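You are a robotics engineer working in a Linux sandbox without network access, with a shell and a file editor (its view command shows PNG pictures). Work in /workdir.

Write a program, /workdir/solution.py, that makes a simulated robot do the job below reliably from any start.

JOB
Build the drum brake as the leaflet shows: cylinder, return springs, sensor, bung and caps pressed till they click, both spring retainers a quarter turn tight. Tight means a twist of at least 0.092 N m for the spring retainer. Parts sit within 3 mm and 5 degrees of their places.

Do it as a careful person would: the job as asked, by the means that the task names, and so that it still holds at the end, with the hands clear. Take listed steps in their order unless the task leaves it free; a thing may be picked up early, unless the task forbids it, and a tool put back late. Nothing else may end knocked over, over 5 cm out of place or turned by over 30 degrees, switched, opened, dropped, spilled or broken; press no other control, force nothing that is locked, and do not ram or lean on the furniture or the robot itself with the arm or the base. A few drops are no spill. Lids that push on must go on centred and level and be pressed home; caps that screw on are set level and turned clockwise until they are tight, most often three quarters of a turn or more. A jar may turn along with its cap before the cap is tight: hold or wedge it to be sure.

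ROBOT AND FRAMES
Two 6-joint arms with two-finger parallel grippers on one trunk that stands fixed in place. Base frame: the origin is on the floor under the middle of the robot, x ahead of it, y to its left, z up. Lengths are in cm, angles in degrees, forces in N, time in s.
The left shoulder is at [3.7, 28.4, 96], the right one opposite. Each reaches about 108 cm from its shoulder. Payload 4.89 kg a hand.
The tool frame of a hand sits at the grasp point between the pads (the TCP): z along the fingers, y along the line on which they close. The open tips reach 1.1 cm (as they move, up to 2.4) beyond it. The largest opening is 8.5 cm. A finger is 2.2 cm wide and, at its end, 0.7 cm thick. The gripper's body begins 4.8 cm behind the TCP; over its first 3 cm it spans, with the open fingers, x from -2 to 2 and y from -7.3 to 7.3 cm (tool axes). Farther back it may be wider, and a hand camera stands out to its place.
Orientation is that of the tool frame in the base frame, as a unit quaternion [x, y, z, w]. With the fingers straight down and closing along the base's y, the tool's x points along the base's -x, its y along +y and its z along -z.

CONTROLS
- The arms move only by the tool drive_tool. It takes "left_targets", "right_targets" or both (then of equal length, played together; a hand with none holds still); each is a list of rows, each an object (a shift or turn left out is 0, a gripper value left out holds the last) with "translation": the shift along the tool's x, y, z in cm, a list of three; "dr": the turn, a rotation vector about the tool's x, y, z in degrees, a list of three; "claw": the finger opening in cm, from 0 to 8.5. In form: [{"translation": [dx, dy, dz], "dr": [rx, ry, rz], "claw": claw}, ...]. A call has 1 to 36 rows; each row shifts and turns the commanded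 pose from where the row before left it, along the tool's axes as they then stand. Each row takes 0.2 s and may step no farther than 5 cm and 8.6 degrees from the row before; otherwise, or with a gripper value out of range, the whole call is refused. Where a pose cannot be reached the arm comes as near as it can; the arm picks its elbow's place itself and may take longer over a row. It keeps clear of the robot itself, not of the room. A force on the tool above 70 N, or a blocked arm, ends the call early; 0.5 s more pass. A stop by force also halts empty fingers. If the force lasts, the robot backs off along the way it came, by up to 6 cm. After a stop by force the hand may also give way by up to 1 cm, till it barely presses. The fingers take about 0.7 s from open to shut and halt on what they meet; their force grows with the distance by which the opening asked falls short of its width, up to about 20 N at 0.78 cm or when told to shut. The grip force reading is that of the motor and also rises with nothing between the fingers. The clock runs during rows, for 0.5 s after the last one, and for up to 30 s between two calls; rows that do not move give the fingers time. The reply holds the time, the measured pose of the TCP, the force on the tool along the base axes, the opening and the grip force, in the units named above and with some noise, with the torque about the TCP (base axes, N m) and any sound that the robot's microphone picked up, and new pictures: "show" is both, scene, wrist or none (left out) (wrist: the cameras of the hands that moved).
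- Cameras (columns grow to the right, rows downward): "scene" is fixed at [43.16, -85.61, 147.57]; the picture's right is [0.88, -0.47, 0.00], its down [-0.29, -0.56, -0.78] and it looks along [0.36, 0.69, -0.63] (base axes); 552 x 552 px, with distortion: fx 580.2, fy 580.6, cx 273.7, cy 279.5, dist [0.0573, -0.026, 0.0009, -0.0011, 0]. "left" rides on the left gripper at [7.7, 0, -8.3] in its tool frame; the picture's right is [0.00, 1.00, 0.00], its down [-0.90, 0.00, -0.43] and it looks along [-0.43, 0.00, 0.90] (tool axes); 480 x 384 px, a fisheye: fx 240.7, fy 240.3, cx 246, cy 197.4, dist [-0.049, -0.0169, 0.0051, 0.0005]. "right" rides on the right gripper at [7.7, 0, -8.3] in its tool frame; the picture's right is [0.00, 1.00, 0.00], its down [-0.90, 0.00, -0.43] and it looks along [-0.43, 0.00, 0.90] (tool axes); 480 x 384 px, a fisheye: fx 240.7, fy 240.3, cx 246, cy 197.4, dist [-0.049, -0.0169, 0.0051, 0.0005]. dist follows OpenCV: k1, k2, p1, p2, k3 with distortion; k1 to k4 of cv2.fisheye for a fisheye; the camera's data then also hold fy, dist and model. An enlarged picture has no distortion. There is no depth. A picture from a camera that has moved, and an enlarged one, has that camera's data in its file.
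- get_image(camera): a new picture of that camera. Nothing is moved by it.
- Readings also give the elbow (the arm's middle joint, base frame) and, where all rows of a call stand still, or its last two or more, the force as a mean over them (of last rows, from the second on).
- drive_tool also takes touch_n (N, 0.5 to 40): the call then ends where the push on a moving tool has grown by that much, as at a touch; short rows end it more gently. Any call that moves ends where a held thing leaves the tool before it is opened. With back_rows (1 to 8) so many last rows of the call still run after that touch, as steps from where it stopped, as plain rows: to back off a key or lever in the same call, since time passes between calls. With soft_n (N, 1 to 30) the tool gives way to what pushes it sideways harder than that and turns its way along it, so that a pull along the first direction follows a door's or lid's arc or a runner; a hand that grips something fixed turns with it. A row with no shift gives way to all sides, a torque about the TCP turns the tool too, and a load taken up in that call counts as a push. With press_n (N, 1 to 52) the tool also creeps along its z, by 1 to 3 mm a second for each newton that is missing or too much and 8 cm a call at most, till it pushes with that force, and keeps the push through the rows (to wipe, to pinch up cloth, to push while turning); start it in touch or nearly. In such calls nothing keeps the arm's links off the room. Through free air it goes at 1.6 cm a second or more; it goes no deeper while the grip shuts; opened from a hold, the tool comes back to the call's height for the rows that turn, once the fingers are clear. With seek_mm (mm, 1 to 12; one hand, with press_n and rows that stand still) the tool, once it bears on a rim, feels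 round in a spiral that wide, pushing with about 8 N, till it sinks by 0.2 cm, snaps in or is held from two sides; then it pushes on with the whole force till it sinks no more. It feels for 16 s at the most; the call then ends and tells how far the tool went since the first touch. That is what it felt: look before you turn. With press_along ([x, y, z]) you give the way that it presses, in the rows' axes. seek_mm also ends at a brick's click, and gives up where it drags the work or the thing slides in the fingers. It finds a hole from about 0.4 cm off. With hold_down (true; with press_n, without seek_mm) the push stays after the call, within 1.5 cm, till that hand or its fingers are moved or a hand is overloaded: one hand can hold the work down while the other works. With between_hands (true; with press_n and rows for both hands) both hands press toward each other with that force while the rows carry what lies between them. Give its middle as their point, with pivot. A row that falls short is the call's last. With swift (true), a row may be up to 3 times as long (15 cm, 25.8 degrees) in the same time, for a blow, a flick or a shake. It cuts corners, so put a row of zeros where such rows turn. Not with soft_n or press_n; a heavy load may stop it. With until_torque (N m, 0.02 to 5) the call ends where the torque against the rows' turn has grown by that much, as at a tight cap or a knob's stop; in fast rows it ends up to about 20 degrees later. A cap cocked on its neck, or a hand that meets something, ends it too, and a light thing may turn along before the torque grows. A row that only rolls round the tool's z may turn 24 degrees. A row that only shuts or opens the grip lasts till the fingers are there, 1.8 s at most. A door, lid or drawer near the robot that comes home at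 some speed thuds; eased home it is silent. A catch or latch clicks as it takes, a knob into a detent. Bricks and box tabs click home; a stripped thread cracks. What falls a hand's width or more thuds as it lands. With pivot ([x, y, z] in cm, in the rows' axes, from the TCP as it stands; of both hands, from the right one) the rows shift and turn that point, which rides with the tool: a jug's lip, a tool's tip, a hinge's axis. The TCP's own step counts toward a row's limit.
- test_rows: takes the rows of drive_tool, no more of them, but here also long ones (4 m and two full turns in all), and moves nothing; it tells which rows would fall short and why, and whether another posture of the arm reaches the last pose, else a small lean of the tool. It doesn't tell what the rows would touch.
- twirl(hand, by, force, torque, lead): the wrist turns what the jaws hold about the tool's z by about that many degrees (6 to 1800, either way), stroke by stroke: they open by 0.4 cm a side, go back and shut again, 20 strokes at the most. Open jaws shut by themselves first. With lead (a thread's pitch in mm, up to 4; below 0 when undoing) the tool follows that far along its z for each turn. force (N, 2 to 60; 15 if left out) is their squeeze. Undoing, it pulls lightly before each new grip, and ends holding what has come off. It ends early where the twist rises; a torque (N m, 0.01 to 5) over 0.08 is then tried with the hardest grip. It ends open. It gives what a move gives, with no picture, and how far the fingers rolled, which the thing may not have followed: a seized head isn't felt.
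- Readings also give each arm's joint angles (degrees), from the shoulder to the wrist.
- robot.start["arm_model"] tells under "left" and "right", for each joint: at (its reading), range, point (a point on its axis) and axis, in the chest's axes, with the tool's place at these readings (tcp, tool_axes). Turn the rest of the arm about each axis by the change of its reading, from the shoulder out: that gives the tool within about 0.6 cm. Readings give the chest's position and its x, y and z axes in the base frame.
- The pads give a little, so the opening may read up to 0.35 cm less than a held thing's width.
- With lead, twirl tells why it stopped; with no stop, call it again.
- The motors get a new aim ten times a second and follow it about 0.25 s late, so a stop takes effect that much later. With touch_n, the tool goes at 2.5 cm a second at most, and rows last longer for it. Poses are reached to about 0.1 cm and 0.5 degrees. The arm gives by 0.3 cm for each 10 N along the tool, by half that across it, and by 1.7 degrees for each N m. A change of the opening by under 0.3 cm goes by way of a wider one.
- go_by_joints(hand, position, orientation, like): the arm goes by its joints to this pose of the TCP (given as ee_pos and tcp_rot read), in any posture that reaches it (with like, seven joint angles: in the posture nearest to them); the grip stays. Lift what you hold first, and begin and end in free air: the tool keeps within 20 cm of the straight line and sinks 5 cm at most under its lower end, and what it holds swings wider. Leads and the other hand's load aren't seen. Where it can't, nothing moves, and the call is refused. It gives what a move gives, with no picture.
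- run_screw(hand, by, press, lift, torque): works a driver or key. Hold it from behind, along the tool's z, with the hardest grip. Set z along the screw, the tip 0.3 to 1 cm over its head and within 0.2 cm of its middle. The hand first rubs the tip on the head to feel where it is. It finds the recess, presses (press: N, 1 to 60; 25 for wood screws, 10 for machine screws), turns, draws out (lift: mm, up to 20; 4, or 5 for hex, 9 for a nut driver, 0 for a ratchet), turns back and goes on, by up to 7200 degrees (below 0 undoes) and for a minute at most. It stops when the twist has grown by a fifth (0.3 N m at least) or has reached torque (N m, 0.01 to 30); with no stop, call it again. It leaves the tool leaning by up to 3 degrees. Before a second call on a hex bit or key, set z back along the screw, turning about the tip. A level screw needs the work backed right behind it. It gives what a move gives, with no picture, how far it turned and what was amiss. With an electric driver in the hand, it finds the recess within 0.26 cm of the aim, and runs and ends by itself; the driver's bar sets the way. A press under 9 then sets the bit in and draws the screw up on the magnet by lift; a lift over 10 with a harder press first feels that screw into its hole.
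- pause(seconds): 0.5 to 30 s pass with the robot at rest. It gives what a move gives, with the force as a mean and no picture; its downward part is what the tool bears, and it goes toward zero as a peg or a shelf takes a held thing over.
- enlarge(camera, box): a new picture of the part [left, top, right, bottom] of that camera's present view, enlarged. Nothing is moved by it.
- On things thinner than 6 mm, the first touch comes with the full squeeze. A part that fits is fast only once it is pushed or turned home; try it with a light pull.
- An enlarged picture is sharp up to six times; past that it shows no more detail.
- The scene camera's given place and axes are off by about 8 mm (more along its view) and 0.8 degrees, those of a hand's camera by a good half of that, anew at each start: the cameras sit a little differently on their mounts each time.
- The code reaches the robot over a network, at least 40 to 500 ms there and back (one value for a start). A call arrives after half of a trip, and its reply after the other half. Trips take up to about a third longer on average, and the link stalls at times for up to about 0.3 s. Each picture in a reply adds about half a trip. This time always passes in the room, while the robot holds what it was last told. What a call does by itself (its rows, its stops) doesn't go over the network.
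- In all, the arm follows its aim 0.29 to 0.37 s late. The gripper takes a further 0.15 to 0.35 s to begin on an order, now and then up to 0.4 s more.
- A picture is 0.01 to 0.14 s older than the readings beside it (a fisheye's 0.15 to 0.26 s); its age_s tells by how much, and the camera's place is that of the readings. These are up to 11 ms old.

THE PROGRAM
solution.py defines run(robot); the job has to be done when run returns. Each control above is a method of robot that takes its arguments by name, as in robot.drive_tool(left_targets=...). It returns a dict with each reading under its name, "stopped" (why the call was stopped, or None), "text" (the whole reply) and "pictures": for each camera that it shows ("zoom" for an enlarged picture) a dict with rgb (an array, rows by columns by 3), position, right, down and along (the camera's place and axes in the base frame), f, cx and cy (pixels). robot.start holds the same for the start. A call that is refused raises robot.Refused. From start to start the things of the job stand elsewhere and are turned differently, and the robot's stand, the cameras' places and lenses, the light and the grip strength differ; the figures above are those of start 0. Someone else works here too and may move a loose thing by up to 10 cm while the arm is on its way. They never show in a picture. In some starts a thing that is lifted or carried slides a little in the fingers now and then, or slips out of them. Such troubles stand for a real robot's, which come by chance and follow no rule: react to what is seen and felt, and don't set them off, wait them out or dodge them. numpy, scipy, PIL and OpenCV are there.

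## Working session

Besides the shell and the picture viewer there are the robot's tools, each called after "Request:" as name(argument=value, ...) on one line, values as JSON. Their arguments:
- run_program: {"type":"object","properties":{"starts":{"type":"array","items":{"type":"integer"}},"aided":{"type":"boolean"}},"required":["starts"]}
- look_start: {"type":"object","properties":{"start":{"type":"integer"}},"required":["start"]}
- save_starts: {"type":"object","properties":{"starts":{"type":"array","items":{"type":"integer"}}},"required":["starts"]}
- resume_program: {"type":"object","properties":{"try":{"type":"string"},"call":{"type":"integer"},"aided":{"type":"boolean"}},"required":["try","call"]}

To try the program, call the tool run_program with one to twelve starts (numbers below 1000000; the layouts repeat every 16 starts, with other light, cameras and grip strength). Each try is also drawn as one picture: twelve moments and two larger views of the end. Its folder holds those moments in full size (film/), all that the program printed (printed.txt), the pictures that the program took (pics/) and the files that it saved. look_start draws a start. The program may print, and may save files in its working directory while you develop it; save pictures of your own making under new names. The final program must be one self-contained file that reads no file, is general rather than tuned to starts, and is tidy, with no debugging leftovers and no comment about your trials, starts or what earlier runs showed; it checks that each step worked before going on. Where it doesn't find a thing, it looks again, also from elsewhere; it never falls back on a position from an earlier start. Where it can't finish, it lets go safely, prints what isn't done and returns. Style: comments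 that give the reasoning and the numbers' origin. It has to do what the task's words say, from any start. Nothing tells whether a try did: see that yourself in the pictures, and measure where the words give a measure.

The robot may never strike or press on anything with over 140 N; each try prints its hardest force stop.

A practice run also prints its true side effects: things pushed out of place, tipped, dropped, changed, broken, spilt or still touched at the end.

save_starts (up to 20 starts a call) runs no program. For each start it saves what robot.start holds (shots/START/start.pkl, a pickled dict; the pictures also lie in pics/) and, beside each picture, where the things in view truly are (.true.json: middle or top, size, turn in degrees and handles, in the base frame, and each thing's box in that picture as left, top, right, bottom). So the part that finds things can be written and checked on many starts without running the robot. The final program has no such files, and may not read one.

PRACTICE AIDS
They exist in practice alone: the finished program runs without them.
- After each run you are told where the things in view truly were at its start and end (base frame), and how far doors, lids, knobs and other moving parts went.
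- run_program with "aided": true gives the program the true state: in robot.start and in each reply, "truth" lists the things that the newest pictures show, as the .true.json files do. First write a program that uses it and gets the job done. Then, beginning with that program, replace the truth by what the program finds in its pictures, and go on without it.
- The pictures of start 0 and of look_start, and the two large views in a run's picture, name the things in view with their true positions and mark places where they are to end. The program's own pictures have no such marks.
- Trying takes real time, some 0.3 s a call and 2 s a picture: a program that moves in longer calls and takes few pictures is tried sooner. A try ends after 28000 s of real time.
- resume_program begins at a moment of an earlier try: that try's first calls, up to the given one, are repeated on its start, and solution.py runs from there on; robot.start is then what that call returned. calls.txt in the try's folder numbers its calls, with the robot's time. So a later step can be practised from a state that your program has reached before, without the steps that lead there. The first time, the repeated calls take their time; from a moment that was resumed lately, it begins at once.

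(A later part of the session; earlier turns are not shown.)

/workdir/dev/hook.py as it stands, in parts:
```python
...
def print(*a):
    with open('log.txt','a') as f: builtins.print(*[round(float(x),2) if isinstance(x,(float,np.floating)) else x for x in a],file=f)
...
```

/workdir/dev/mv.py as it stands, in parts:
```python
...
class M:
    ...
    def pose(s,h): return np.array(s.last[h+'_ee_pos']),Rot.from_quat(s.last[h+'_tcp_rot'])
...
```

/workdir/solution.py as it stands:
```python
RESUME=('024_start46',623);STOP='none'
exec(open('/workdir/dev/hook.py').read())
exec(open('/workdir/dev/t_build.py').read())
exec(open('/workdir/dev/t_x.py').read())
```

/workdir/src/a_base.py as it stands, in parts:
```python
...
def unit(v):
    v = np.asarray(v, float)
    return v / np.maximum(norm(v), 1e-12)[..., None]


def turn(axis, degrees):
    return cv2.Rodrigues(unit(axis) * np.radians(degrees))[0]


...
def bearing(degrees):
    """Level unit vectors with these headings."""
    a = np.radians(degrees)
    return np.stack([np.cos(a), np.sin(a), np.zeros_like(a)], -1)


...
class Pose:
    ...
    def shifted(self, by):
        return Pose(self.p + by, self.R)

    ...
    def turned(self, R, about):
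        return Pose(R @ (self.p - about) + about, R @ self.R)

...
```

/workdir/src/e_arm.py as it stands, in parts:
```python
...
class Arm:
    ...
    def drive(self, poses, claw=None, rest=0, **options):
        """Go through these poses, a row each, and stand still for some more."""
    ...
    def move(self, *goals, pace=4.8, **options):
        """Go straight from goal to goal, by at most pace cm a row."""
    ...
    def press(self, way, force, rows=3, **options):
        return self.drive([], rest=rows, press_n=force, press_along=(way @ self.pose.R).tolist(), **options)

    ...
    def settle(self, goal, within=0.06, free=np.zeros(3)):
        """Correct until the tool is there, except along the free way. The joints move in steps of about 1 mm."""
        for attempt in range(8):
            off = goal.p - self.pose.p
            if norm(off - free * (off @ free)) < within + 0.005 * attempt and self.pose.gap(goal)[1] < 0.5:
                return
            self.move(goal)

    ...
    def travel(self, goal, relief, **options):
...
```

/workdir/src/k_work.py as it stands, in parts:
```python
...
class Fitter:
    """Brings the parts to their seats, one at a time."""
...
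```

View /workdir/pics/s.png

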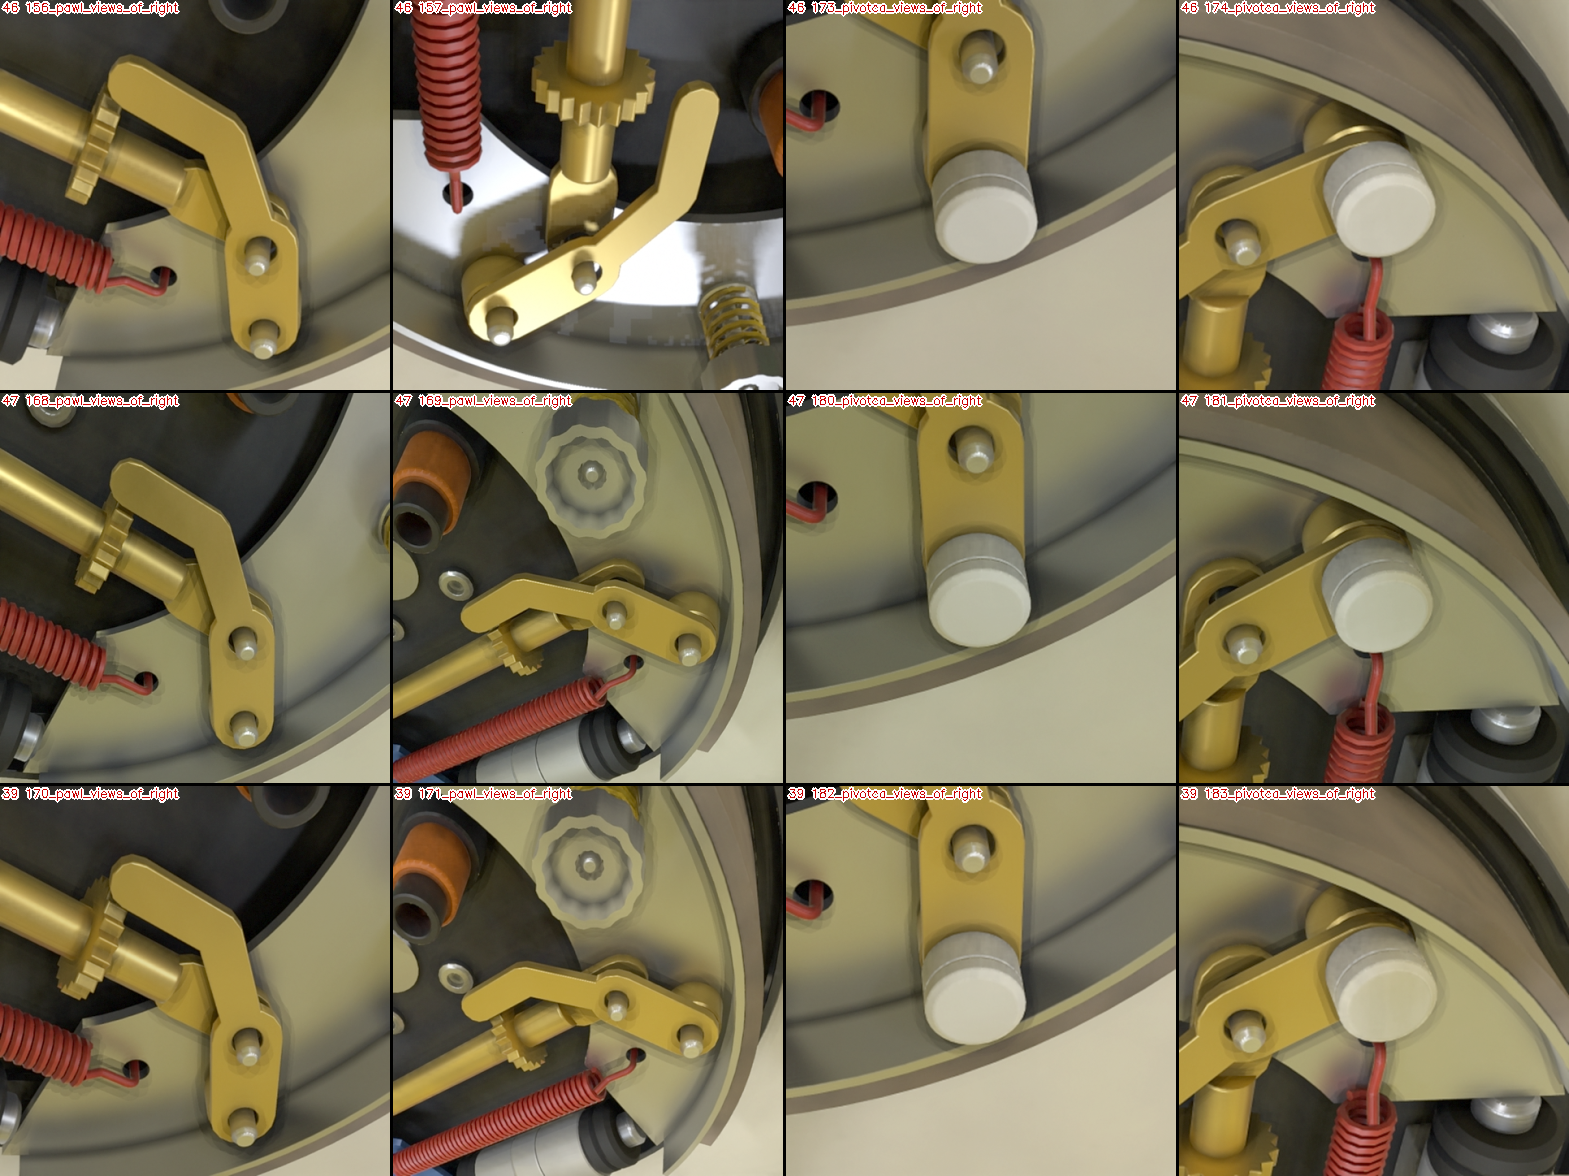

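```bash
cd /workdir; for s in 39 41 42 45 46 47; do echo "-- $s"; awk '/^== pawl/{p=1} p' runs/024_start$s/log.txt | grep -v "follow\|  pre\|slid\|step" | cut -c1-150; done
```

```text
-- 39
== pawl 622 1648.3 pic 166
  insp 0.66 0.64 0.81 [-0.01 -0.03  0.  ] [-1.63  0.93  0.42] w 1.51
   down [0.09 0.08 0.07] [ 0.1 -1.1  1.2] 
   p6 [0.07 0.07 0.02] [-0.6 -1.7  5.1] 
  check 0.64 [-0.06  0.04 -0.1 ] [ 4.19  2.73 -0.48]
== lever 647 1709.1 pic 172
  insp 0.68 0.67 0.81 [-0.05  0.03 -0.03] [-1.27  0.35  0.65] w 1.46
   down [0.   0.11 0.08] [-0.6 -0.3 -0.4] 
   p6 [0.01 0.1  0.04] [ 1.7 -1.5  5.8] 
  check 0.64 [-0.12  0.02  0.01] [ 2.43  4.24 -0.21]
== pivot cap 670 1771.8 pic 178
  insp 0.73 0.73 0.89 [-0.05  0.11 -0.06] [-0.47 -0.42 -0.62] w 1.48
  ## 686 1811.5 snap stopped in row 6 (right hand): the force on the tool changed by as much as was asked; the commanded pose now l 8.54 1.48
   down [ 0.13 -0.05 -0.01] [ 0.  -0.7  0.8] CLICK
   p6 [ 0.13 -0.05 -0.01] [-1.7 -1.1  6.1] CLICK
  check 0.76 [ 0.04  0.1  -0.04] [ 0.63  0.67 -0.  ]
== pivot cap 693 1825.6 pic 184
  insp 0.74 0.72 0.93 [-0.02  0.07 -0.01] [ 0.83 -0.55 -0.06] w 1.5
   down [0.09 0.05 0.32] [-0.9 -0.3 -1.3] 
  ## 710 1871.1 snap None 8.54 1.5
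   p6 [ 0.06  0.03 -0.03] [-3.9 -1.1  5.2] CLICK
  check 0.78 [-0.07  0.01  0.01] [ 0.59  0.02 -0.  ]
The brake is built.
   tilts [('e piston', 83), ('e piston', 7), ('ter pawl', 1)]
== END 718 1887.3 cpu 128.44 MB 274
-- 41
== pawl 590 1462.3 pic 168
  insp 0.63 0.58 0.78 [-0.02 -0.05  0.03] [-0.85  0.11  1.5 ] w 1.55
  insp 0.7 0.7 0.87 [-0.01  0.14  0.02] [ 1.62 -0.83  0.58] w 1.53
   down [-0.01 -0.05  0.04] [1.8 2.1 1.7] 
   p6 [-0.02 -0.05  0.02] [-0.7  1.3  5.6] 
  check 0.71 [ 0.03 -0.01 -0.07] [ 4.78  2.   -0.06]
== lever 633 1577.6 pic 179
  insp 0.62 0.61 0.83 [ 0.01 -0.02 -0.06] [-0.16  0.14 -0.35] w 1.48
   down [ 0.01 -0.07  0.02] [-0.1 -1.   1.4] 
   p6 [-0.   -0.05  0.02] [-1.7 -0.9  5.8] 
  check 0.55 [ 0.01 -0.03  0.  ] [ 0.21  0.46 -0.17]
== pivot cap 657 1640.2 pic 185
  insp 0.71 0.71 0.99 [-0.04  0.08 -0.07] [-0.71 -1.92 -0.23] w 1.48
   down [ 0.03 -0.04  0.1 ] [0.6 0.4 1.6] 
  ## 675 1683.7 snap None 8.49 1.48
   p6 [0.03 0.02 0.03] [0.2 3.  5.7] CLICK
  check 0.82 [-0.02  0.02  0.06] [0.6  0.68 0.  ]
== pivot cap 681 1694.8 pic 191
!! TROUBLE 686 1705.2 pic 192 ['pick', 'take'] [array([ 58.16,  41.97, 103.85]), array([ 92.53, -38.19,  77.65])] truly [[87.1, -39.0, 75.5], [85.3, 2
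pivot cap: the jaws shut to 0.0 cm instead of 1.5
  insp 0.71 0.7 0.82 [-0.08  0.01  0.07] [-1.23 -1.27 -0.03] w 1.45
   down [ 0.04 -0.01  0.05] [ 0.5 -0.5  1.5] 
  ## 719 1777.0 snap None 8.49 1.45
   p6 [ 0.05 -0.09 -0.02] [-0.8 -1.2  6.1] CLICK
  check 0.75 [ 0.04  0.04 -0.07] [-0.05  0.2   0.  ]
The brake is built.
   tilts [('e piston', 86), ('e piston', 152), ('ter pawl', 3)]
== END 727 1792.4 cpu 133.66 MB 276
-- 42
== pawl 665 1781.9 pic 186
  ## 672 1796.8  stopped in row 8 (right hand): the held thing left the tool; the commanded pose is now the measured one 8.51 0.01
!! TROUBLE 672 1796.8 pic 187 ['inspect', 'travel', 'move', 'drive'] [array([ 57.86,  42.06, 103.99]), array([ 89.65, -15.55,  83.66])] truly [[91.6, 
pawl: it slipped out of the fingers
  insp 0.61 0.57 0.79 [-0.08  0.05  0.04] [-0.29 -2.05  2.13] w 1.61
  insp 0.66 0.66 0.88 [-0.01 -0.03 -0.  ] [ 1.2  -0.76 -1.06] w 0.86
  insp 0.67 0.66 0.72 [ 0.01  0.04 -0.03] [-0.33  0.45  0.63] w 1.52
   down [ 0.03 -0.02  0.08] [-0.4  0.2  1.4] 
   p6 [ 0.03 -0.02  0.07] [-0.4 -1.8  6. ] 
  check 0.7 [ 0.01 -0.01 -0.07] [ 4.71  1.6  -0.25]
== lever 735 1989.6 pic 203
  insp 0.62 0.57 0.89 [-0.07 -0.01  0.46] [-0.33  2.47 -0.19] w 1.46
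   down [ 0.13 -0.02  0.02] [-1.2 -0.4  0.1] 
   p6 [ 0.13 -0.03  0.  ] [-1.6 -0.8  3.9] 
  check 0.61 [0.01 0.09 0.07] [0.74 1.96 0.18]
== pivot cap 758 2048.8 pic 209
  insp 0.7 0.7 0.92 [-0.04  0.05 -0.02] [ 0.23 -0.8  -0.05] w 1.48
   down [0.03 0.06 0.1 ] [1.  0.  2.8] 
  ## 775 2100.6 snap None 1.48 8.47
   p6 [0.02 0.09 0.07] [-1.9  0.2  6.4] CLICK
  check 0.82 [-0.06  0.01  0.1 ] [ 0.8  -0.77  0.  ]
== pivot cap 781 2112.2 pic 215
  insp 0.55 0.51 0.99 [-0.05  0.11  0.01] [-0.7   0.32  0.23] w 1.46
   down [0.07 0.03 0.09] [ 0.8 -2.   1.7] 
  ## 798 2164.2 snap None 8.53 1.46
   p6 [ 0.06 -0.03  0.03] [-0.8 -2.8  5.7] CLICK
  check 0.8 [ 0.06  0.06 -0.01] [0.17 0.09 0.  ]
The brake is built.
   tilts [('e piston', 27), ('e piston', 12), ('er strut', 180), ('n spring', 180), ('ter pawl', 5), ('ivot cap', 1)]
== END 806 2179.9 cpu 140.67 MB 275
-- 45
== pawl 569 1428.3 pic 159
  insp 0.64 0.64 0.73 [ 0.01  0.01 -0.03] [-1.22  0.83  0.93] w 1.48
   down [ 0.08 -0.    0.07] [0.1 0.2 0.3] 
   p6 [0.08 0.02 0.08] [-1.9 -1.3  6.4] 
  check 0.68 [-0.01  0.06 -0.05] [ 4.41  1.93 -0.72]
== lever 592 1484.4 pic 165
  insp 0.53 0.47 0.85 [-0.02 -0.02 -0.02] [ 2.44 -0.41  0.27] w 1.51
   down [0.01 0.05 0.01] [1.1 0.1 3. ] 
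   p6 [0.03 0.03 0.01] [-1.  -0.6  6.6] 
  check 0.53 [-0.14  0.02  0.19] [3.74 9.46 0.03]
!! TROUBLE 614 1545.3 pic 171 ['check'] [array([ 58.05,  41.93, 103.85]), array([ 78.86, -13.83,  87.71])] truly [[80.6, -6.9, 79.9]]
lever: it does not sit right
!! TROUBLE 622 1566.1 pic 174 ['pick'] [array([78.42, -6.85, 86.09]), array([ 57.82, -41.88, 103.78])] truly [[80.6, -6.9, 79.9]]
lever: it is not where it was seen
  insp 0.59 0.54 0.81 [-0.03 -0.01  0.03] [-3.12  0.43  0.84] w 1.49
   down [ 0.05 -0.09  0.04] [-1.1 -0.2  1. ] 
   p6 [ 0.05 -0.09  0.04] [-0.4  0.4  6.2] 
  check 0.59 [0.06 0.02 0.02] [-1.53 -3.21  0.57]
== pivot cap 653 1628.9 pic 182
  insp 0.61 0.52 0.93 [-0.07  0.03  0.01] [ 0.47 -0.91  0.1 ] w 1.47
   down [ 0.06 -0.    0.1 ] [-0.2 -0.2  0.7] 
  ## 671 1675.8 snap None 8.51 1.47
   p6 [0.06 0.07 0.04] [-1.   0.4  5. ] CLICK
  check 0.82 [-0.04  0.05  0.03] [0.5  0.41 0.  ]
== pivot cap 677 1686.6 pic 188
  insp 0.61 0.6 0.92 [-0.05 -0.    0.  ] [ 0.23 -1.18  0.37] w 1.49
   down [0.05 0.07 0.09] [-0.3 -2.9  2.6] 
  ## 694 1729.7 snap None 8.51 1.49
   p6 [0.05 0.05 0.07] [-3.6 -4.1  5.7] CLICK
  check 0.81 [0.07 0.08 0.06] [0.33 0.3  0.  ]
The brake is built.
   tilts [('e piston', 5), ('e piston', 11), ('n spring', 180), ('ter pawl', 3)]
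== END 702 1744.6 cpu 126.17 MB 279
-- 46
== pawl 537 1415.8 pic 152
  insp 0.68 0.64 0.83 [-0.01 -0.01  0.01] [-0.42  0.35  1.29] w 1.51
   down [0.03 0.01 0.04] [-0.4  0.   1.4] 
   p6 [0.03 0.01 0.03] [-1.9 -0.9  5.2] 
  check 0.68 [-0.06 -0.07 -0.1 ] [ 4.4   2.74 -3.23]
== lever 559 1473.8 pic 158
  insp 0.69 0.66 0.55 [ 0.12 -0.02 -0.18] [-1.96  0.27  1.94] w 1.48
  insp 0.59 0.54 0.82 [-0.02  0.06 -0.  ] [-0.54  0.07 -0.59] w 1.47
   down [ 0.01 -0.06  0.06] [-0.2 -0.2  2.6] 
   p6 [ 0.01 -0.06  0.05] [ 0.5 -0.6  4.1] 
  check 0.57 [0.1  0.   0.06] [ 1.04  2.22 -0.4 ]
== pivot cap 600 1586.3 pic 169
  insp 0.66 0.64 0.73 [ 0.   -0.02 -0.03] [-0.06 -0.12  0.03] w 1.44
   down [-0.02  0.05  0.09] [ 0.3 -1.3  2.8] 
  ## 617 1629.3 snap None 8.51 1.44
   p6 [-0.02  0.06  0.05] [-0.1  0.8  4.8] CLICK
  check 0.82 [-0.07  0.    0.12] [ 0.45 -0.59 -0.  ]
== pivot cap 623 1641.3 pic 175
  insp 0.66 0.65 0.75 [-0.04 -0.04 -0.03] [-0.75 -0.24 -0.01] w 1.45
   down [ 0.01 -0.07  0.32] [-0.2  0.   0.8] 
  ## 639 1689.5 snap None 8.51 1.45
   p6 [ 0.03 -0.08  0.02] [-2.4 -4.7  6.9] CLICK
  check 0.74 [ 0.02 -0.    0.04] [ 0.77  0.06 -0.  ]
The brake is built.
   tilts [('e piston', 31), ('e piston', 14), ('ter pawl', 5), ('ivot cap', 1)]
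== END 647 1705.0 cpu 123.01 MB 280
-- 47
== pawl 591 1386.3 pic 164
  insp 0.67 0.65 0.82 [ 0.01  0.08 -0.05] [ 1.42 -0.53  0.85] w 1.54
   down [ 0.12 -0.05  0.09] [0.1 0.  1.2] 
   p6 [ 0.13 -0.03  0.08] [-2.1 -0.4  5.1] 
  check 0.66 [ 0.03  0.05 -0.08] [ 3.73  2.93 -0.03]
== lever 619 1448.0 pic 170
  insp 0.65 0.61 0.79 [ 0.   -0.06 -0.07] [-4.7   0.59 -0.04] w 1.51
   down [0.07 0.01 0.2 ] [ 0.2 -0.2 -0.2] 
   p6 [0.07 0.01 0.06] [-0.7 -0.5  4.5] 
  check 0.57 [-0.05  0.01 -0.01] [1.63 2.69 0.24]
== pivot cap 641 1501.1 pic 176
  insp 0.71 0.61 0.89 [-0.04  0.09  0.01] [ 1.56 -0.34  0.75] w 1.49
   down [ 0.02 -0.04  0.08] [-0.1  0.6  1.8] 
  ## 660 1544.8 snap None 8.51 1.49
   p6 [ 0.02 -0.05 -0.01] [-0.7  0.2  6.2] CLICK
  check 0.66 [ 0.05 -0.02  0.  ] [ 0.    0.04 -0.  ]
== pivot cap 666 1555.5 pic 182
  insp 0.66 0.63 0.93 [-0.1  -0.06  0.02] [ 1.   -1.28  0.1 ] w 1.5
  ## 682 1593.7 snap None 8.51 1.5
   down [ 0.06 -0.03 -0.04] [-0.6  0.1 -0.1] CLICK
   p6 [ 0.06 -0.02 -0.04] [-1.4  0.4  5.4] CLICK
  check 0.82 [0.06 0.03 0.02] [ 0.24 -0.51  0.  ]
The brake is built.
   tilts [('e piston', 27), ('e piston', 15), ('ter pawl', 1)]
== END 691 1612.2 cpu 117.19 MB 273
```

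```bash
cd /workdir; head -3 runs/02[567]*/solution.py | grep -i resume; cat > dev/t_x.py <<'E'
def insert(arm,goal,way):
    robot=ROBOT
    def tr():
        t=robot.get_image(camera='scene').get('truth');t=t['things'] if isinstance(t,dict) else t
        return [(x['tilt'],x['yaw']) for x in t if 'pawl' in x['name']]
    c=(goal@arm.hold).p
    out=unit((.55,.83,0))
    def at(h,tw=0,o=0): return goal.turned(turn(Z,tw),c).shifted(h*Z+o*out)
    def until(poses):
        for p in poses:
            arm.drive([p])
            if arm.clicked: break
    def fin(name):
        k=arm.clicked
        if not k: arm.press(-Z,6,rows=5)
        print(name,k,arm.clicked,arm.pose.p-goal.p,arm.force,tr())
        arm.move(arm.pose.shifted(1.1*Z),pace=.3);arm.move(at(1.0));arm.settle(at(1.0),free=Z)
        print('      out',arm.clicked,arm.force)
        arm.clicked=False
    arm.clicked=False
    for rep in range(3):
        hs=np.arange(.6,-.21,-.05)
        arm.drive([at(h,8*(-1)**(i//2)) for i,h in enumerate(hs)][:1]+[at(h,(0,8,0,-8)[i%4]) for i,h in enumerate(hs)]);fin('osc')
        arm.move(at(.7,-20));arm.drive([at(h,-20+2.5*i) for i,h in enumerate(hs)]);fin('cont+')
        arm.move(at(.7,20));arm.drive([at(h,20-2.5*i) for i,h in enumerate(hs)]);fin('cont-')
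        arm.drive([at(h,0,np.interp(h,(.3,.55),(.15,0))) for h in hs]);fin('outward')
        arm.drive([at(h,0,np.interp(h,(.3,.55),(-.15,0))) for h in hs]);fin('inward')
        arm.drive([at(h) for h in hs]);fin('plain')
        arm.move(at(.55));arm.drive([at(-.3)]);fin('fast')
    raise Stop
E
sed -i "1s/.*/RESUME=('024_start46',600);STOP='none'/" solution.py; cat solution.py
```

```text
RESUME=('024_start46',623);STOP='none'
RESUME=('024_start46',623);STOP='none'
RESUME=('024_start46',623);STOP='none'
RESUME=('024_start46',600);STOP='none'
exec(open('/workdir/dev/hook.py').read())
exec(open('/workdir/dev/t_build.py').read())
exec(open('/workdir/dev/t_x.py').read())
```

Request:
resume_program(try="024_start46", call=600, aided=true)

```text
start 46: the program ran to its end; ended at 1808 s after 118 calls; force stops 0; side effects: db clip1 is still touched; picture: runs/028_start46/film.png
truly, at the start (base frame, cm): brake piston middle [88.7, 42.7, 75.2], turned -116.0 degrees; brake piston middle [71.5, 37.5, 76.2], turned 76.0 degrees; silver brake shoe middle [72.6, 6.9, 75.9], turned -83.0 degrees; blue brake shoe middle [88.8, -23.6, 75.9], turned -87.0 degrees; adjuster strut middle [80.4, 26.8, 76.7], turned 5.0 degrees; yellow hold-down spring middle [66.8, -6.8, 75.1], turned 159.0 degrees; yellow hold-down spring middle [62.7, -29.0, 75.1], turned -87.0 degrees; handbrake lever middle [108.0, -34.0, 74.6], turned 22.0 degrees; adjuster pawl middle [90.4, -40.8, 75.3], turned -112.0 degrees; wheel cylinder middle [70.1, 18.3, 76.1], turned 60.0 degrees; red return spring middle [64.4, 39.3, 75.1], turned -107.0 degrees; green return spring middle [78.5, 35.7, 75.5], turned 111.0 degrees; spring retainer middle [73.7, -19.5, 74.4], turned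 155.0 degrees; spring retainer middle [66.3, -34.4, 75.0], turned -6.0 degrees; white pivot cap middle [100.8, -52.4, 74.5], turned 5.0 degrees; white pivot cap middle [78.8, -46.0, 75.5], turned 97.0 degrees
truly, at the end (base frame, cm): brake piston middle [89.3, -8.6, 79.1], turned -89.0 degrees; brake piston middle [89.3, -3.5, 79.1], turned 90.0 degrees; silver brake shoe middle [80.1, 0.3, 79.2], turned -90.0 degrees; blue brake shoe middle [80.0, -12.4, 79.2], turned -91.0 degrees; adjuster strut middle [83.5, -6.1, 79.4], turned -90.0 degrees; yellow hold-down spring middle [79.7, 3.1, 80.4], turned -113.0 degrees; yellow hold-down spring middle [79.6, -15.2, 80.4], turned -4.0 degrees; handbrake lever middle [80.6, -12.1, 79.9], turned -90.0 degrees; adjuster pawl middle [83.8, 0.2, 79.8], turned -90.0 degrees; wheel cylinder middle [89.3, -6.0, 78.4], turned 90.0 degrees; red return spring middle [86.1, -6.0, 79.5], turned -90.0 degrees; green return spring middle [73.9, -6.0, 79.5], turned -90.0 degrees; spring retainer middle [79.7, 3.2, 82.0], turned 31.0 degrees; spring retainer middle [79.7, -15.2, 82.0], turned -151.0 degrees; white pivot cap middle [100.8, -52.4, 74.5], turned 5.0 degrees; white pivot cap middle [85.3, 2.4, 82.0], turned -177.0 degrees
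```

```bash
cd /workdir; ./lg | grep -v '##'
```

```text
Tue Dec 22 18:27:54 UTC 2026
== pivot cap 600 1586.5 pic 0
  pre right [ 0.2  -0.16 -0.97] 3.45 0.0 0.88 1.0 0.01 0.0
  insp 0.67 0.67 0.95 [-0.01  0.01 -0.06] [-1.03  0.5   0.12] w 1.51
  step seat
  slid 0.01 0.66 0.71
osc True True [0.08 0.03 0.08] [-3.   0.9  4.1] [(5, -91.0)]
      out False [-1.   1.2  0. ]
cont+ True True [ 0.18 -0.12  0.07] [-1.4  1.1  6. ] [(4, -91.0)]
      out False [-1.1 -0.2 -0.2]
cont- True True [-0.02  0.33  0.09] [-0.6 -0.9  5. ] [(4, -90.0)]
      out False [-0.5  0.3  0.6]
outward True True [0.09 0.17 0.09] [-3.4 -2.3  4.9] [(5, -90.0)]
      out False [ 0.1 -0.5 -0.4]
inward True True [-0.12 -0.    0.07] [0.6 2.4 7.9] [(4, -90.0)]
      out False [0.4 0.1 0. ]
plain True True [0.02 0.06 0.08] [-4.3  0.6  6.9] [(5, -90.0)]
      out False [ 0.2 -0.6  0.8]
fast True True [0.04 0.07 0.07] [0.7 1.9 4.3] [(4, -90.0)]
      out False [ 0.2 -0.3 -0.1]
osc True True [0.06 0.04 0.07] [-0.3  2.9  4.1] [(5, -90.0)]
      out False [0.1 0.1 0.9]
cont+ True True [ 0.21 -0.13  0.1 ] [-3.5  1.   7. ] [(5, -90.0)]
      out False [-0.8 -0.2  0.5]
cont- True True [-0.17  0.27  0.08] [-0.6 -0.9  7.7] [(4, -93.0)]
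      out False [ 0.8 -0.3  0.4]
outward True True [0.08 0.13 0.08] [-1.7  0.4  5.4] [(4, -91.0)]
      out False [-0.1 -1.   0.3]
inward False False [-0.07 -0.11 -0.01] [-0.3  0.6  6.3] [(0, -91.0)]
      out False [ 0.8  0.5 -0.1]
plain True True [0.05 0.07 0.09] [-2.1  0.1  6.3] [(5, -91.0)]
      out False [-0.1  0.8  0.6]
fast True True [0.01 0.07 0.04] [-0.6  1.   7.4] [(4, -90.0)]
      out False [0.5 0.3 0.2]
osc True True [0.04 0.04 0.06] [-0.2 -0.6  5.7] [(5, -91.0)]
      out False [-0.7 -1.2 -0.4]
cont+ True True [ 0.14 -0.11  0.06] [ 1.  -0.2  5.9] [(5, -90.0)]
      out False [-0.2 -0.1  0.1]
cont- True True [-0.11  0.21  0.04] [-2.3  1.   2.5] [(3, -91.0)]
      out False [-0.7  0.  -0.1]
outward True True [0.05 0.09 0.03] [-0.7 -0.5  4.9] [(4, -90.0)]
      out False [0.3 0.4 0.3]
inward True True [-0.08 -0.04  0.02] [-0.2  1.6  4.3] [(3, -90.0)]
      out False [-0.5 -0.4  0.6]
plain True True [0.05 0.06 0.05] [-1.6 -0.1  5.9] [(5, -90.0)]
      out False [-0.3  0.   1. ]
fast True True [0.03 0.07 0.03] [0.1 2.5 6.3] [(4, -90.0)]
      out False [ 0.6 -1.   0.1]
== END 718 1807.7 cpu 3.12 MB 200
```

```bash
cd /workdir; cat > dev/t_x.py <<'E'
_bring=Fitter.bring
def bring(F,*a):
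    global FF;FF=F;return _bring(F,*a)
Fitter.bring=bring
def insert(arm,goal,way):
    robot=ROBOT
    def tr():
        t=robot.get_image(camera='scene').get('truth');t=t['things'] if isinstance(t,dict) else t
        return [(x['tilt'],x['yaw'],x['centre']) for x in t if 'pawl' in x['name'] or 'cap' in x['name'] and x['centre'][2]>80 or 'silver' in x['name']]
    arm.clicked=False
    for g,offs in ((goal,[(0,0)]),(goal.shifted(-16.8*Y),[(0,0),(0,0),(0,.3)]),(goal,[(0,0),(0,-.25),(-.25,0),(.25,0),(0,.3)])):
      arm.travel(g.shifted(3*Z),FF.bench.skyline)
      for o in offs:
        def at(h): return g.shifted((*o,h))
        arm.move(at(1.0));arm.settle(at(1.0),free=Z)
        print('trial',g.p,o)
        for h in np.r_[.6,.45,.35,np.arange(.25,-.21,-.05)]:
            arm.drive([at(h)],rest=3)
            print('   ',round(h,2),arm.clicked,arm.pose.p-g.p,arm.force)
        print(tr())
        if not arm.clicked:
            arm.move(g.shifted(-.2*Z),pace=.05,rest=3);print('   centred',arm.clicked,arm.pose.p-g.p,arm.force,tr())
        arm.move(arm.pose.shifted(1.1*Z),pace=.3)
        arm.clicked=False
    raise Stop
E
```

```text
(no output)
```

Request:
resume_program(try="024_start46", call=600, aided=true)

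```text
start 46: the program ran to its end; ended at 2505 s after 415 calls; force stops 0; side effects: none; picture: runs/029_start46/film.png
truly, at the start (base frame, cm): brake piston middle [88.7, 42.7, 75.2], turned -116.0 degrees; brake piston middle [71.5, 37.5, 76.2], turned 76.0 degrees; silver brake shoe middle [72.6, 6.9, 75.9], turned -83.0 degrees; blue brake shoe middle [88.8, -23.6, 75.9], turned -87.0 degrees; adjuster strut middle [80.4, 26.8, 76.7], turned 5.0 degrees; yellow hold-down spring middle [66.8, -6.8, 75.1], turned 159.0 degrees; yellow hold-down spring middle [62.7, -29.0, 75.1], turned -87.0 degrees; handbrake lever middle [108.0, -34.0, 74.6], turned 22.0 degrees; adjuster pawl middle [90.4, -40.8, 75.3], turned -112.0 degrees; wheel cylinder middle [70.1, 18.3, 76.1], turned 60.0 degrees; red return spring middle [64.4, 39.3, 75.1], turned -107.0 degrees; green return spring middle [78.5, 35.7, 75.5], turned 111.0 degrees; spring retainer middle [73.7, -19.5, 74.4], turned 155.0 degrees; spring retainer middle [66.3, -34.4, 75.0], turned -6.0 degrees; white pivot cap middle [100.8, -52.4, 74.5], turned 5.0 degrees; white pivot cap middle [78.8, -46.0, 75.5], turned 97.0 degrees
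truly, at the end (base frame, cm): brake piston middle [89.3, -8.4, 79.3], turned -90.0 degrees; brake piston middle [89.3, -3.4, 79.2], turned 90.0 degrees; silver brake shoe middle [80.0, 0.3, 79.2], turned -90.0 degrees; blue brake shoe middle [80.0, -12.3, 79.2], turned -89.0 degrees; adjuster strut middle [83.5, -5.9, 79.4], turned -90.0 degrees; yellow hold-down spring middle [79.6, 3.2, 80.4], turned -113.0 degrees; yellow hold-down spring middle [79.6, -15.2, 80.4], turned -2.0 degrees; handbrake lever middle [80.6, -11.9, 79.9], turned -89.0 degrees; adjuster pawl middle [83.7, 0.3, 79.8], turned -91.0 degrees; wheel cylinder middle [89.3, -5.9, 78.5], turned 90.0 degrees; red return spring middle [86.1, -6.0, 79.5], turned -90.0 degrees; green return spring middle [73.9, -6.0, 79.5], turned -90.0 degrees; spring retainer middle [79.7, 3.2, 82.0], turned 31.0 degrees; spring retainer middle [79.7, -15.2, 82.0], turned -151.0 degrees; white pivot cap middle [100.8, -52.4, 74.5], turned 5.0 degrees; white pivot cap middle [81.2, 2.8, 80.0], turned 1.0 degrees
```

```bash
cd /workdir; ./lg | grep -v '##'
```

```text
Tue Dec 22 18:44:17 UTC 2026
== pivot cap 600 1586.5 pic 0
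  pre right [ 0.2  -0.16 -0.97] 3.47 0.0 0.88 1.0 0.0 0.0
  insp 0.6 0.57 0.92 [-0.12 -0.01  0.  ] [-1.37 -0.46  0.07] w 1.49
  step seat
  slid 0.01 0.64 0.71
trial [84.73  1.89 83.15] (0, 0)
    0.6 False [-0.04 -0.    0.66] [0.  1.2 0. ]
    0.45 False [-0.    0.01  0.42] [ 0.1 -0.7  0.2]
    0.35 False [-0.   -0.    0.38] [ 0.4 -0.1  0. ]
    0.25 False [-0.02  0.01  0.28] [ 0.2 -0.2 -0.4]
    0.2 False [ 0.02 -0.06  0.18] [-0.3  1.  -0.1]
    0.15 False [ 0.02 -0.06  0.18] [ 0.1 -0.4 -0.1]
    0.1 False [-0.    0.06  0.11] [ 0.9 -1.   1.4]
    0.05 False [0.01 0.04 0.09] [-0.2  0.4  1.5]
    0.0 True [0.01 0.06 0.07] [ 0.5 -0.4  4.7]
    -0.05 True [-0.01  0.06  0.07] [2.2 2.7 5.9]
    -0.1 True [0.01 0.07 0.07] [-0.9  3.1  8.8]
    -0.15 True [-0.01  0.05  0.06] [ 0.8  4.9 12.2]
    -0.2 True [0.01 0.05 0.06] [-1.1  3.3 14.9]
[(0, -91.0, [80.0, 0.3, 79.2]), (4, -92.0, [83.7, 0.2, 79.8]), (1, -176.0, [85.3, 2.5, 81.1])]
trial [ 84.73 -14.91  83.15] (0, 0)
    0.6 False [ 0.02 -0.09  0.68] [-0.2  0.3  0.4]
    0.45 False [ 0.04 -0.04  0.44] [-0.8 -1.1  0.6]
    0.35 False [-0.04  0.01  0.34] [ 0.3 -0.8  0.8]
    0.25 False [0.06 0.08 0.34] [-0.8  1.9  2. ]
    0.2 False [ 0.05 -0.    0.32] [0.9 0.9 3.5]
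    0.15 False [ 0.04 -0.01  0.3 ] [1.  1.3 7.7]
    0.1 False [ 0.03 -0.03  0.3 ] [ 1.3  1.6 11.4]
    0.05 False [ 0.03 -0.02  0.29] [ 0.6  0.8 15.6]
    0.0 False [ 0.03 -0.    0.28] [ 0.2  2.2 18.7]
    -0.05 False [ 0.03 -0.01  0.27] [ 1.7 -1.  24.5]
    -0.1 False [ 0.03 -0.03  0.27] [ 1.7 -1.  31.7]
    -0.15 False [ 0.02 -0.03  0.29] [-0.8 -2.2 38.3]
    -0.2 False [0.04 0.01 0.28] [-3.3 -4.  46.1]
[(0, -90.0, [80.0, 0.3, 79.2]), (5, -91.0, [83.7, 0.2, 79.8]), (2, -177.0, [85.4, -14.4, 81.3])]
   centred False [ 0.02 -0.02  0.28] [-8.2 -4.2 55.2] [(0, -90.0, [80.0, 0.3, 79.2]), (5, -91.0, [83.7, 0.2, 79.8]), (2, -176.0, [85.3, -14.4, 81.3])]
trial [ 84.73 -14.91  83.15] (0, 0)
    0.6 False [ 0.05 -0.04  0.32] [ 4.1 -4.  18.3]
    0.45 False [ 0.02 -0.03  0.32] [ 4.3 -4.4 16.5]
    0.35 False [-0.01  0.04  0.3 ] [ 5.2 -3.1 14.3]
    0.25 False [-0.04  0.04  0.3 ] [ 3.4 -3.8 15. ]
    0.2 False [-0.05  0.04  0.3 ] [ 4.7 -1.2 18.1]
    0.15 False [-0.04  0.04  0.29] [-0.8 -2.  20.1]
    0.1 False [-0.04  0.03  0.29] [-1.3  0.7 24.1]
    0.05 False [-0.04  0.05  0.28] [-0.9  1.3 26.9]
    0.0 False [-0.03  0.02  0.28] [-6.1  0.9 33. ]
    -0.05 False [-0.03  0.04  0.27] [-7.7  1.7 38.1]
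    -0.1 False [-0.02  0.02  0.27] [-9.5  1.  45.6]
    -0.15 False [-0.02  0.02  0.27] [-13.3   2.8  54.4]
    -0.2 False [-0.02  0.05  0.26] [-19.2   0.4  60.7]
[(0, -90.0, [80.0, 0.3, 79.2]), (5, -91.0, [83.7, 0.2, 79.8]), (2, -176.0, [85.3, -14.4, 81.3])]
   centred False [-0.04  0.04  0.25] [-18.3   1.6  67.5] [(0, -90.0, [80.0, 0.3, 79.2]), (5, -91.0, [83.7, 0.2, 79.8]), (2, -176.0, [85.3, -14.4, 81.3])]
trial [ 84.73 -14.91  83.15] (0, 0.3)
    0.6 False [0.07 0.31 0.66] [-0.6  0.9 -0.8]
    0.45 False [0.06 0.27 0.48] [-0.5 -1.1  1.8]
    0.35 False [-0.04  0.27  0.46] [ 0.6 -2.1  1.5]
    0.25 False [0.04 0.22 0.33] [-2.5 -5.9  3.9]
    0.2 False [0.02 0.2  0.33] [-0.5 -7.5  6.4]
    0.15 False [0.03 0.21 0.32] [-0.6 -7.2  8.5]
    0.1 False [0.04 0.21 0.32] [ -1.9 -10.4  12.5]
    0.05 False [0.03 0.24 0.3 ] [ -0.6 -11.1  16.2]
    0.0 False [0.03 0.22 0.3 ] [ -0.4 -15.3  21.1]
    -0.05 False [0.01 0.24 0.29] [ -2.6 -17.2  28. ]
    -0.1 False [0.03 0.23 0.29] [  2.  -15.9  23.3]
    -0.15 False [0.02 0.25 0.28] [ -6.8 -21.8  42.3]
    -0.2 False [0.03 0.23 0.28] [ -7.6 -21.4  49.5]
[(0, -90.0, [80.0, 0.3, 79.2]), (5, -91.0, [83.7, 0.2, 79.8]), (2, -176.0, [85.3, -14.2, 81.3])]
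   centred False [0.01 0.23 0.28] [ -7.1 -18.3  57.7] [(0, -90.0, [80.0, 0.3, 79.2]), (5, -91.0, [83.7, 0.2, 79.8]), (2, -176.0, [85.3, -14.2, 81.3])]
time_s: 1761.4
left_ee_pos: [58.12, 42.16, 104.0]
left_tcp_rot: [0.002, 1.0, 0.001, -0.001]
left_wrist_force: [0.0, -0.2, -0.2]
left_torque: [-0.02, 0.03, -0.07]
left_gripper_width: 8.51
left_gripper_force: 0.0
left_joint angles: [-15.0, 3.5, 0.0, 101.6, 105.0, 90.1, -15.2]
left_elbow: [8.82, 42.09, 138.27]
right_ee_pos: [84.42, 2.51, 84.47]
right_tcp_rot: [-0.377, 0.917, 0.056, 0.119]
right_wrist_force: [-0.7, 1.2, 0.1]
right_torque: [0.0, -0.02, 0.02]
right_gripper_width: 1.49
right_gripper_force: 29.2
right_joint angles: [19.1, 58.6, 0.0, 50.2, 122.3, 82.9, -24.7]
right_elbow: [40.18, -29.43, 118.21]
right joints allow a turn about the tool's z of: [200.0, -150.0]
chest position: [0.0, 0.0, 96.0]
chest axes: [[1.0, 0.0, 0.0], [0.0, 1.0, 0.0], [0.0, 0.0, 1.0]] [84.73  1.89 86.15] [[-0.69 -0.7   0.19]
 [-0.68  0.71  0.16]
 [-0.25 -0.02 -0.97]] [[-1.  0. -0.]
 [ 0.  1.  0.]
 [ 0.  0. -1.]]
!! TROUBLE 695 1761.4 pic 4 ['bring', 'bring', 'insert', 'travel'] [array([ 58.12,  42.16, 104.  ]), array([84.42,  2.51, 84.47])] truly [[100.8, -52.4, 74.5], [85.0, 3.1, 82.3]]
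pivot cap: the right arm did not arrive: it fell short
  follow 4 pivot ca 0.9 -> pivot ca 0.05 [84.87  2.86 81.16] 0.53
  follow 8 pivot ca 0.55 -> pivot ca 0.17 [82.83 -1.35 79.66] 0.22
  follow 10 pivot ca 0.51 -> pivot ca 0.51 [81.2   2.86 79.99] 0.15
  follow 12 pivot ca 0.43 -> pivot ca 0.18 [84.42 -3.18 80.51] 0.07
  follow 14 pivot ca 0.42 -> pivot ca -0.02 [ 83.4  -10.12  80.46] -0.07
  follow 16 pivot ca 0.37 -> pivot ca 0.24 [80.86  4.04 80.31] 0.99
  follow 18 pivot ca 0.37 -> pivot ca 0.11 [82.73 -1.66 79.4 ] -0.14
  follow 20 pivot ca 0.36 -> pivot ca -0.31 [83.46 -6.6  80.17] -0.06
  sweep 22
  follow 34 pivot ca 0.51 -> pivot ca 0.51 [ 91.7  -47.34  75.36] 1.0
  follow 36 pivot ca 0.41 -> pivot ca 0.28 [91.24 27.68 76.51] 0.32
  follow 38 pivot ca 0.39 -> pivot ca 0.2 [85.29 26.26 76.9 ] 0.95
  follow 40 pivot ca 0.36 -> pivot ca 0.21 [67.51 35.33 76.31] -0.34
  follow 42 pivot ca 0.35 -> spring r 0.14 [ 85.53 -42.27  76.41] -0.49
  follow 44 pivot ca 0.34 -> spring r 0.14 [91.03 27.57 76.13] 0.48
  follow 46 pivot ca 0.31 -> pivot ca 0.37 [69.39 -4.07 78.86] 0.16
  follow 48 pivot ca 0.3 -> pivot ca 0.05 [85.49 26.26 75.59] -0.02
  follow 50 pivot ca 0.29 -> pivot ca 0.06 [67.36 37.64 75.88] 0.98
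  follow 52 pivot ca 0.28 -> pivot ca -0.03 [78.84 -4.28 76.61] 0.97
  follow 54 pivot ca 0.28 -> pivot ca 0.14 [89.09 -4.06 80.8 ] 1.0
  follow 56 pivot ca 0.28 -> pivot ca 0.17 [68.13 27.13 77.06] 0.62
  follow 58 pivot ca 0.27 -> pivot ca 0.23 [78.45 23.52 75.93] -0.1
  follow 60 pivot ca 0.26 -> pivot ca 0.09 [81.85  6.64 75.4 ] 0.15
!! TROUBLE 817 2057.4 pic 62 ['pick', 'first'] [array([81.74, 10.62, 84.4 ]), array([ 57.66, -41.88, 103.77])] truly [[100.8, -52.4, 74.5], [81.2, 2.8, 80.0]]
pivot cap: no hand can get at it
  follow 62 pivot ca 0.51 -> pivot ca 0.44 [81.21  2.82 80.02] 0.07
  follow 66 pivot ca 0.46 -> pivot ca 0.47 [81.22  2.86 80.01] 0.13
  follow 68 pivot ca 0.41 -> pivot ca 0.31 [71.25 -5.29 80.91] 0.59
  follow 70 pivot ca 0.4 -> pivot ca 0.24 [83.07 -1.   80.44] -0.39
  follow 72 pivot ca 0.36 -> pivot ca 0.35 [81.26  4.17 80.71] 0.22
  sweep 74
  follow 86 pivot ca 0.46 -> pivot ca 0.2 [91.08 27.58 76.93] 0.92
  follow 88 pivot ca 0.44 -> spring r 0.15 [86.59 26.48 76.29] -0.19
  follow 90 pivot ca 0.43 -> pivot ca 0.03 [ 91.6  -11.89  75.22] -0.52
  follow 92 pivot ca 0.39 -> pivot ca 0.18 [ 85.49 -42.29  76.5 ] 0.5
  follow 94 pivot ca 0.37 -> spring r 0.38 [67.   36.   76.57] -0.05
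  follow 96 pivot ca 0.35 -> spring r 0.13 [91.23 27.59 76.16] -0.47
  follow 98 pivot ca 0.29 -> pivot ca -0.02 [67.37 37.79 75.71] -0.3
  follow 100 pivot ca 0.25 -> pivot ca 0.01 [67.91 25.04 76.77] -0.41
  sweep 102
  follow 114 pivot ca 0.55 -> pivot ca 0.19 [82.92 -3.23 80.49] 0.56
  follow 116 pivot ca 0.42 -> pivot ca 0.17 [73.39 36.25 76.47] -0.33
  follow 118 pivot ca 0.41 -> pivot ca 0.21 [91.08 34.95 76.57] 0.98
  follow 120 pivot ca 0.37 -> pivot ca 0.66 [ 91.65 -47.25  75.44] 1.0
  pre right [ 0.23 -0.   -0.97] 3.52 0.0 0.67 0.57 0.03 0.01
!! TROUBLE 946 2353.8 pic 123 ['pick', 'take'] [array([93.3 , 45.58, 83.81]), array([ 91.06, -47.25,  77.81])] truly [[100.8, -52.4, 74.5], [81.2, 2.8, 80.0]]
pivot cap: the jaws shut to 1.9 cm instead of 1.5
  follow 123 pivot ca 0.66 -> pivot ca 0.64 [ 91.65 -47.23  75.47] 1.0
  pre right [ 0.19 -0.   -0.98] 3.46 0.0 0.7 0.59 0.02 0.01
!! TROUBLE 958 2377.3 pic 126 ['pick', 'take'] [array([93.3 , 45.58, 83.81]), array([ 91.96, -47.5 ,  77.88])] truly [[100.8, -52.4, 74.5], [81.2, 2.8, 80.0]]
pivot cap: the jaws shut to 1.9 cm instead of 1.5
  follow 126 pivot ca 0.64 -> pivot ca 0.56 [ 91.67 -47.34  75.38] 1.0
  pre right [ 0.04  0.07 -1.  ] 3.48 0.0 0.75 0.39 0.06 0.0
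!! TROUBLE 971 2406.7 pic 129 ['pick'] [array([93.3 , 45.57, 83.81]), array([ 92.31, -47.14,  77.69])] truly [[100.8, -52.4, 74.5], [81.2, 2.8, 80.0]]
pivot cap: it did not come free
  follow 129 pivot ca 0.56 -> pivot ca 0.57 [ 91.7  -47.27  75.37] 1.0
  pre right [-0.07 -0.05 -1.  ] 5.01 0.0 0.71 0.44 0.03 0.0
!! TROUBLE 984 2436.0 pic 132 ['pick'] [array([93.3 , 45.58, 83.8 ]), array([ 92.61, -47.58,  77.58])] truly [[100.8, -52.4, 74.5], [81.2, 2.8, 80.0]]
pivot cap: it did not come free
  follow 132 pivot ca 0.57 -> pivot ca 0.63 [ 91.68 -47.3   75.39] 0.99
  pre right [ 0.1  -0.02 -0.99] 5.04 0.0 0.68 0.53 0.04 0.0
!! TROUBLE 996 2459.7 pic 135 ['pick', 'take'] [array([93.3 , 45.59, 83.8 ]), array([ 92.04, -47.15,  77.75])] truly [[100.8, -52.4, 74.5], [81.2, 2.8, 80.0]]
pivot cap: the jaws shut to 1.9 cm instead of 1.5
  follow 135 pivot ca 0.63 -> pivot ca 0.61 [ 91.63 -47.25  75.49] 1.0
  pre right [ 0.4  -0.18 -0.9 ] 3.54 0.0 0.72 0.75 0.03 0.0
!! TROUBLE 1009 2488.9 pic 138 ['pick'] [array([93.3 , 45.57, 83.81]), array([ 90.98, -46.97,  77.75])] truly [[100.8, -52.4, 74.5], [81.2, 2.8, 80.0]]
pivot cap: it did not come free
Stopped: the pivot cap could not be fitted. Not fitted: pivot cap, pivot cap.
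   tilts [('e piston', 34), ('e piston', 12), ('ter pawl', 5), ('cylinder', 1), ('ivot cap', 86)]
== END 1015 2504.4 cpu 96.78 MB 261
```

```bash
cd /workdir; cat > dev/t_x.py <<'E'
def insert(arm,goal,way):
    robot=ROBOT
    def tr():
        t=robot.get_image(camera='scene').get('truth');t=t['things'] if isinstance(t,dict) else t
        return [(x['tilt'],x['yaw'],x['centre']) for x in t if 'pawl' in x['name'] or 'cap' in x['name'] and x['centre'][2]>80]
    def note(w): print('   ',w,arm.clicked,arm.pose.p-g.p,arm.force,tr())
    arm.clicked=False;g=goal.shifted((0,.04,0))
    def rel(v,pace=.05,**k): arm.move(arm.pose.shifted(v),pace=pace,rest=3,**k)
    for mode in ('creep','in-y','in-x','out-y','wiggle','creep','in-y','out-x'):
        print(mode)
        arm.move(g.shifted(Z));arm.settle(g.shifted(Z),free=Z)
        r=arm.move(g.shifted(.2*Z),pace=.1,touch_n=3,rest=2);note('entered')
        if arm.pose.p[2]-g.p[2]>.28: arm.press(-Z,3,seek_mm=2);note('seek')
        if mode=='creep':
            for f in (1,1,1.5,2,2,2.5,3,3.5,4,5):
                arm.press(-Z,f,rows=15);note(f)
                if arm.clicked: break
        elif mode=='wiggle':
            for k in range(4):
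                p=arm.pose;arm.drive([p.shifted(.12*bearing(a)) for a in range(0,720,60)]+[p],press_n=1.5,press_along=(-Z@p.R).tolist(),rest=3);note('w')
                if arm.clicked: break
        else:
            v=.25*{'in-y':-Y,'in-x':-X,'out-y':Y,'out-x':X}[mode]
            rel(v);note('aside')
            for f in (2,5):
                arm.press(-Z,f,rows=8);note(f)
            rel(-v,press_n=5,press_along=(-Z@arm.pose.R).tolist());note('back')
        if not arm.clicked: arm.press(-Z,8,rows=5);note('8')
        arm.press(-Z,1,rows=3)
        arm.move(arm.pose.shifted(1.2*Z),pace=.3)
        arm.clicked=False
    raise Stop
E
```

```text
(no output)
```

Request:
resume_program(try="024_start46", call=600, aided=true)

```text
start 46: the program ran to its end; ended at 1828 s after 133 calls; force stops 0; side effects: db clip1 is still touched; picture: runs/030_start46/film.png
truly, at the start (base frame, cm): brake piston middle [88.7, 42.7, 75.2], turned -116.0 degrees; brake piston middle [71.5, 37.5, 76.2], turned 76.0 degrees; silver brake shoe middle [72.6, 6.9, 75.9], turned -83.0 degrees; blue brake shoe middle [88.8, -23.6, 75.9], turned -87.0 degrees; adjuster strut middle [80.4, 26.8, 76.7], turned 5.0 degrees; yellow hold-down spring middle [66.8, -6.8, 75.1], turned 159.0 degrees; yellow hold-down spring middle [62.7, -29.0, 75.1], turned -87.0 degrees; handbrake lever middle [108.0, -34.0, 74.6], turned 22.0 degrees; adjuster pawl middle [90.4, -40.8, 75.3], turned -112.0 degrees; wheel cylinder middle [70.1, 18.3, 76.1], turned 60.0 degrees; red return spring middle [64.4, 39.3, 75.1], turned -107.0 degrees; green return spring middle [78.5, 35.7, 75.5], turned 111.0 degrees; spring retainer middle [73.7, -19.5, 74.4], turned 155.0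 degrees; spring retainer middle [66.3, -34.4, 75.0], turned -6.0 degrees; white pivot cap middle [100.8, -52.4, 74.5], turned 5.0 degrees; white pivot cap middle [78.8, -46.0, 75.5], turned 97.0 degrees
truly, at the end (base frame, cm): brake piston middle [89.3, -8.6, 79.1], turned -90.0 degrees; brake piston middle [89.3, -3.5, 79.1], turned 90.0 degrees; silver brake shoe middle [80.0, 0.3, 79.2], turned -90.0 degrees; blue brake shoe middle [80.0, -12.3, 79.2], turned -90.0 degrees; adjuster strut middle [83.5, -6.1, 79.4], turned -90.0 degrees; yellow hold-down spring middle [79.7, 3.1, 80.4], turned -111.0 degrees; yellow hold-down spring middle [79.7, -15.2, 80.4], turned -4.0 degrees; handbrake lever middle [80.6, -12.0, 79.9], turned -90.0 degrees; adjuster pawl middle [83.8, 0.1, 79.8], turned -89.0 degrees; wheel cylinder middle [89.3, -6.0, 78.4], turned 90.0 degrees; red return spring middle [86.1, -6.0, 79.5], turned -90.0 degrees; green return spring middle [73.9, -6.0, 79.5], turned -90.0 degrees; spring retainer middle [79.7, 3.2, 82.0], turned 31.0 degrees; spring retainer middle [79.7, -15.2, 82.0], turned -151.0 degrees; white pivot cap middle [100.8, -52.4, 74.5], turned 5.0 degrees; white pivot cap middle [85.3, 2.3, 82.3], turned 165.0 degrees
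```

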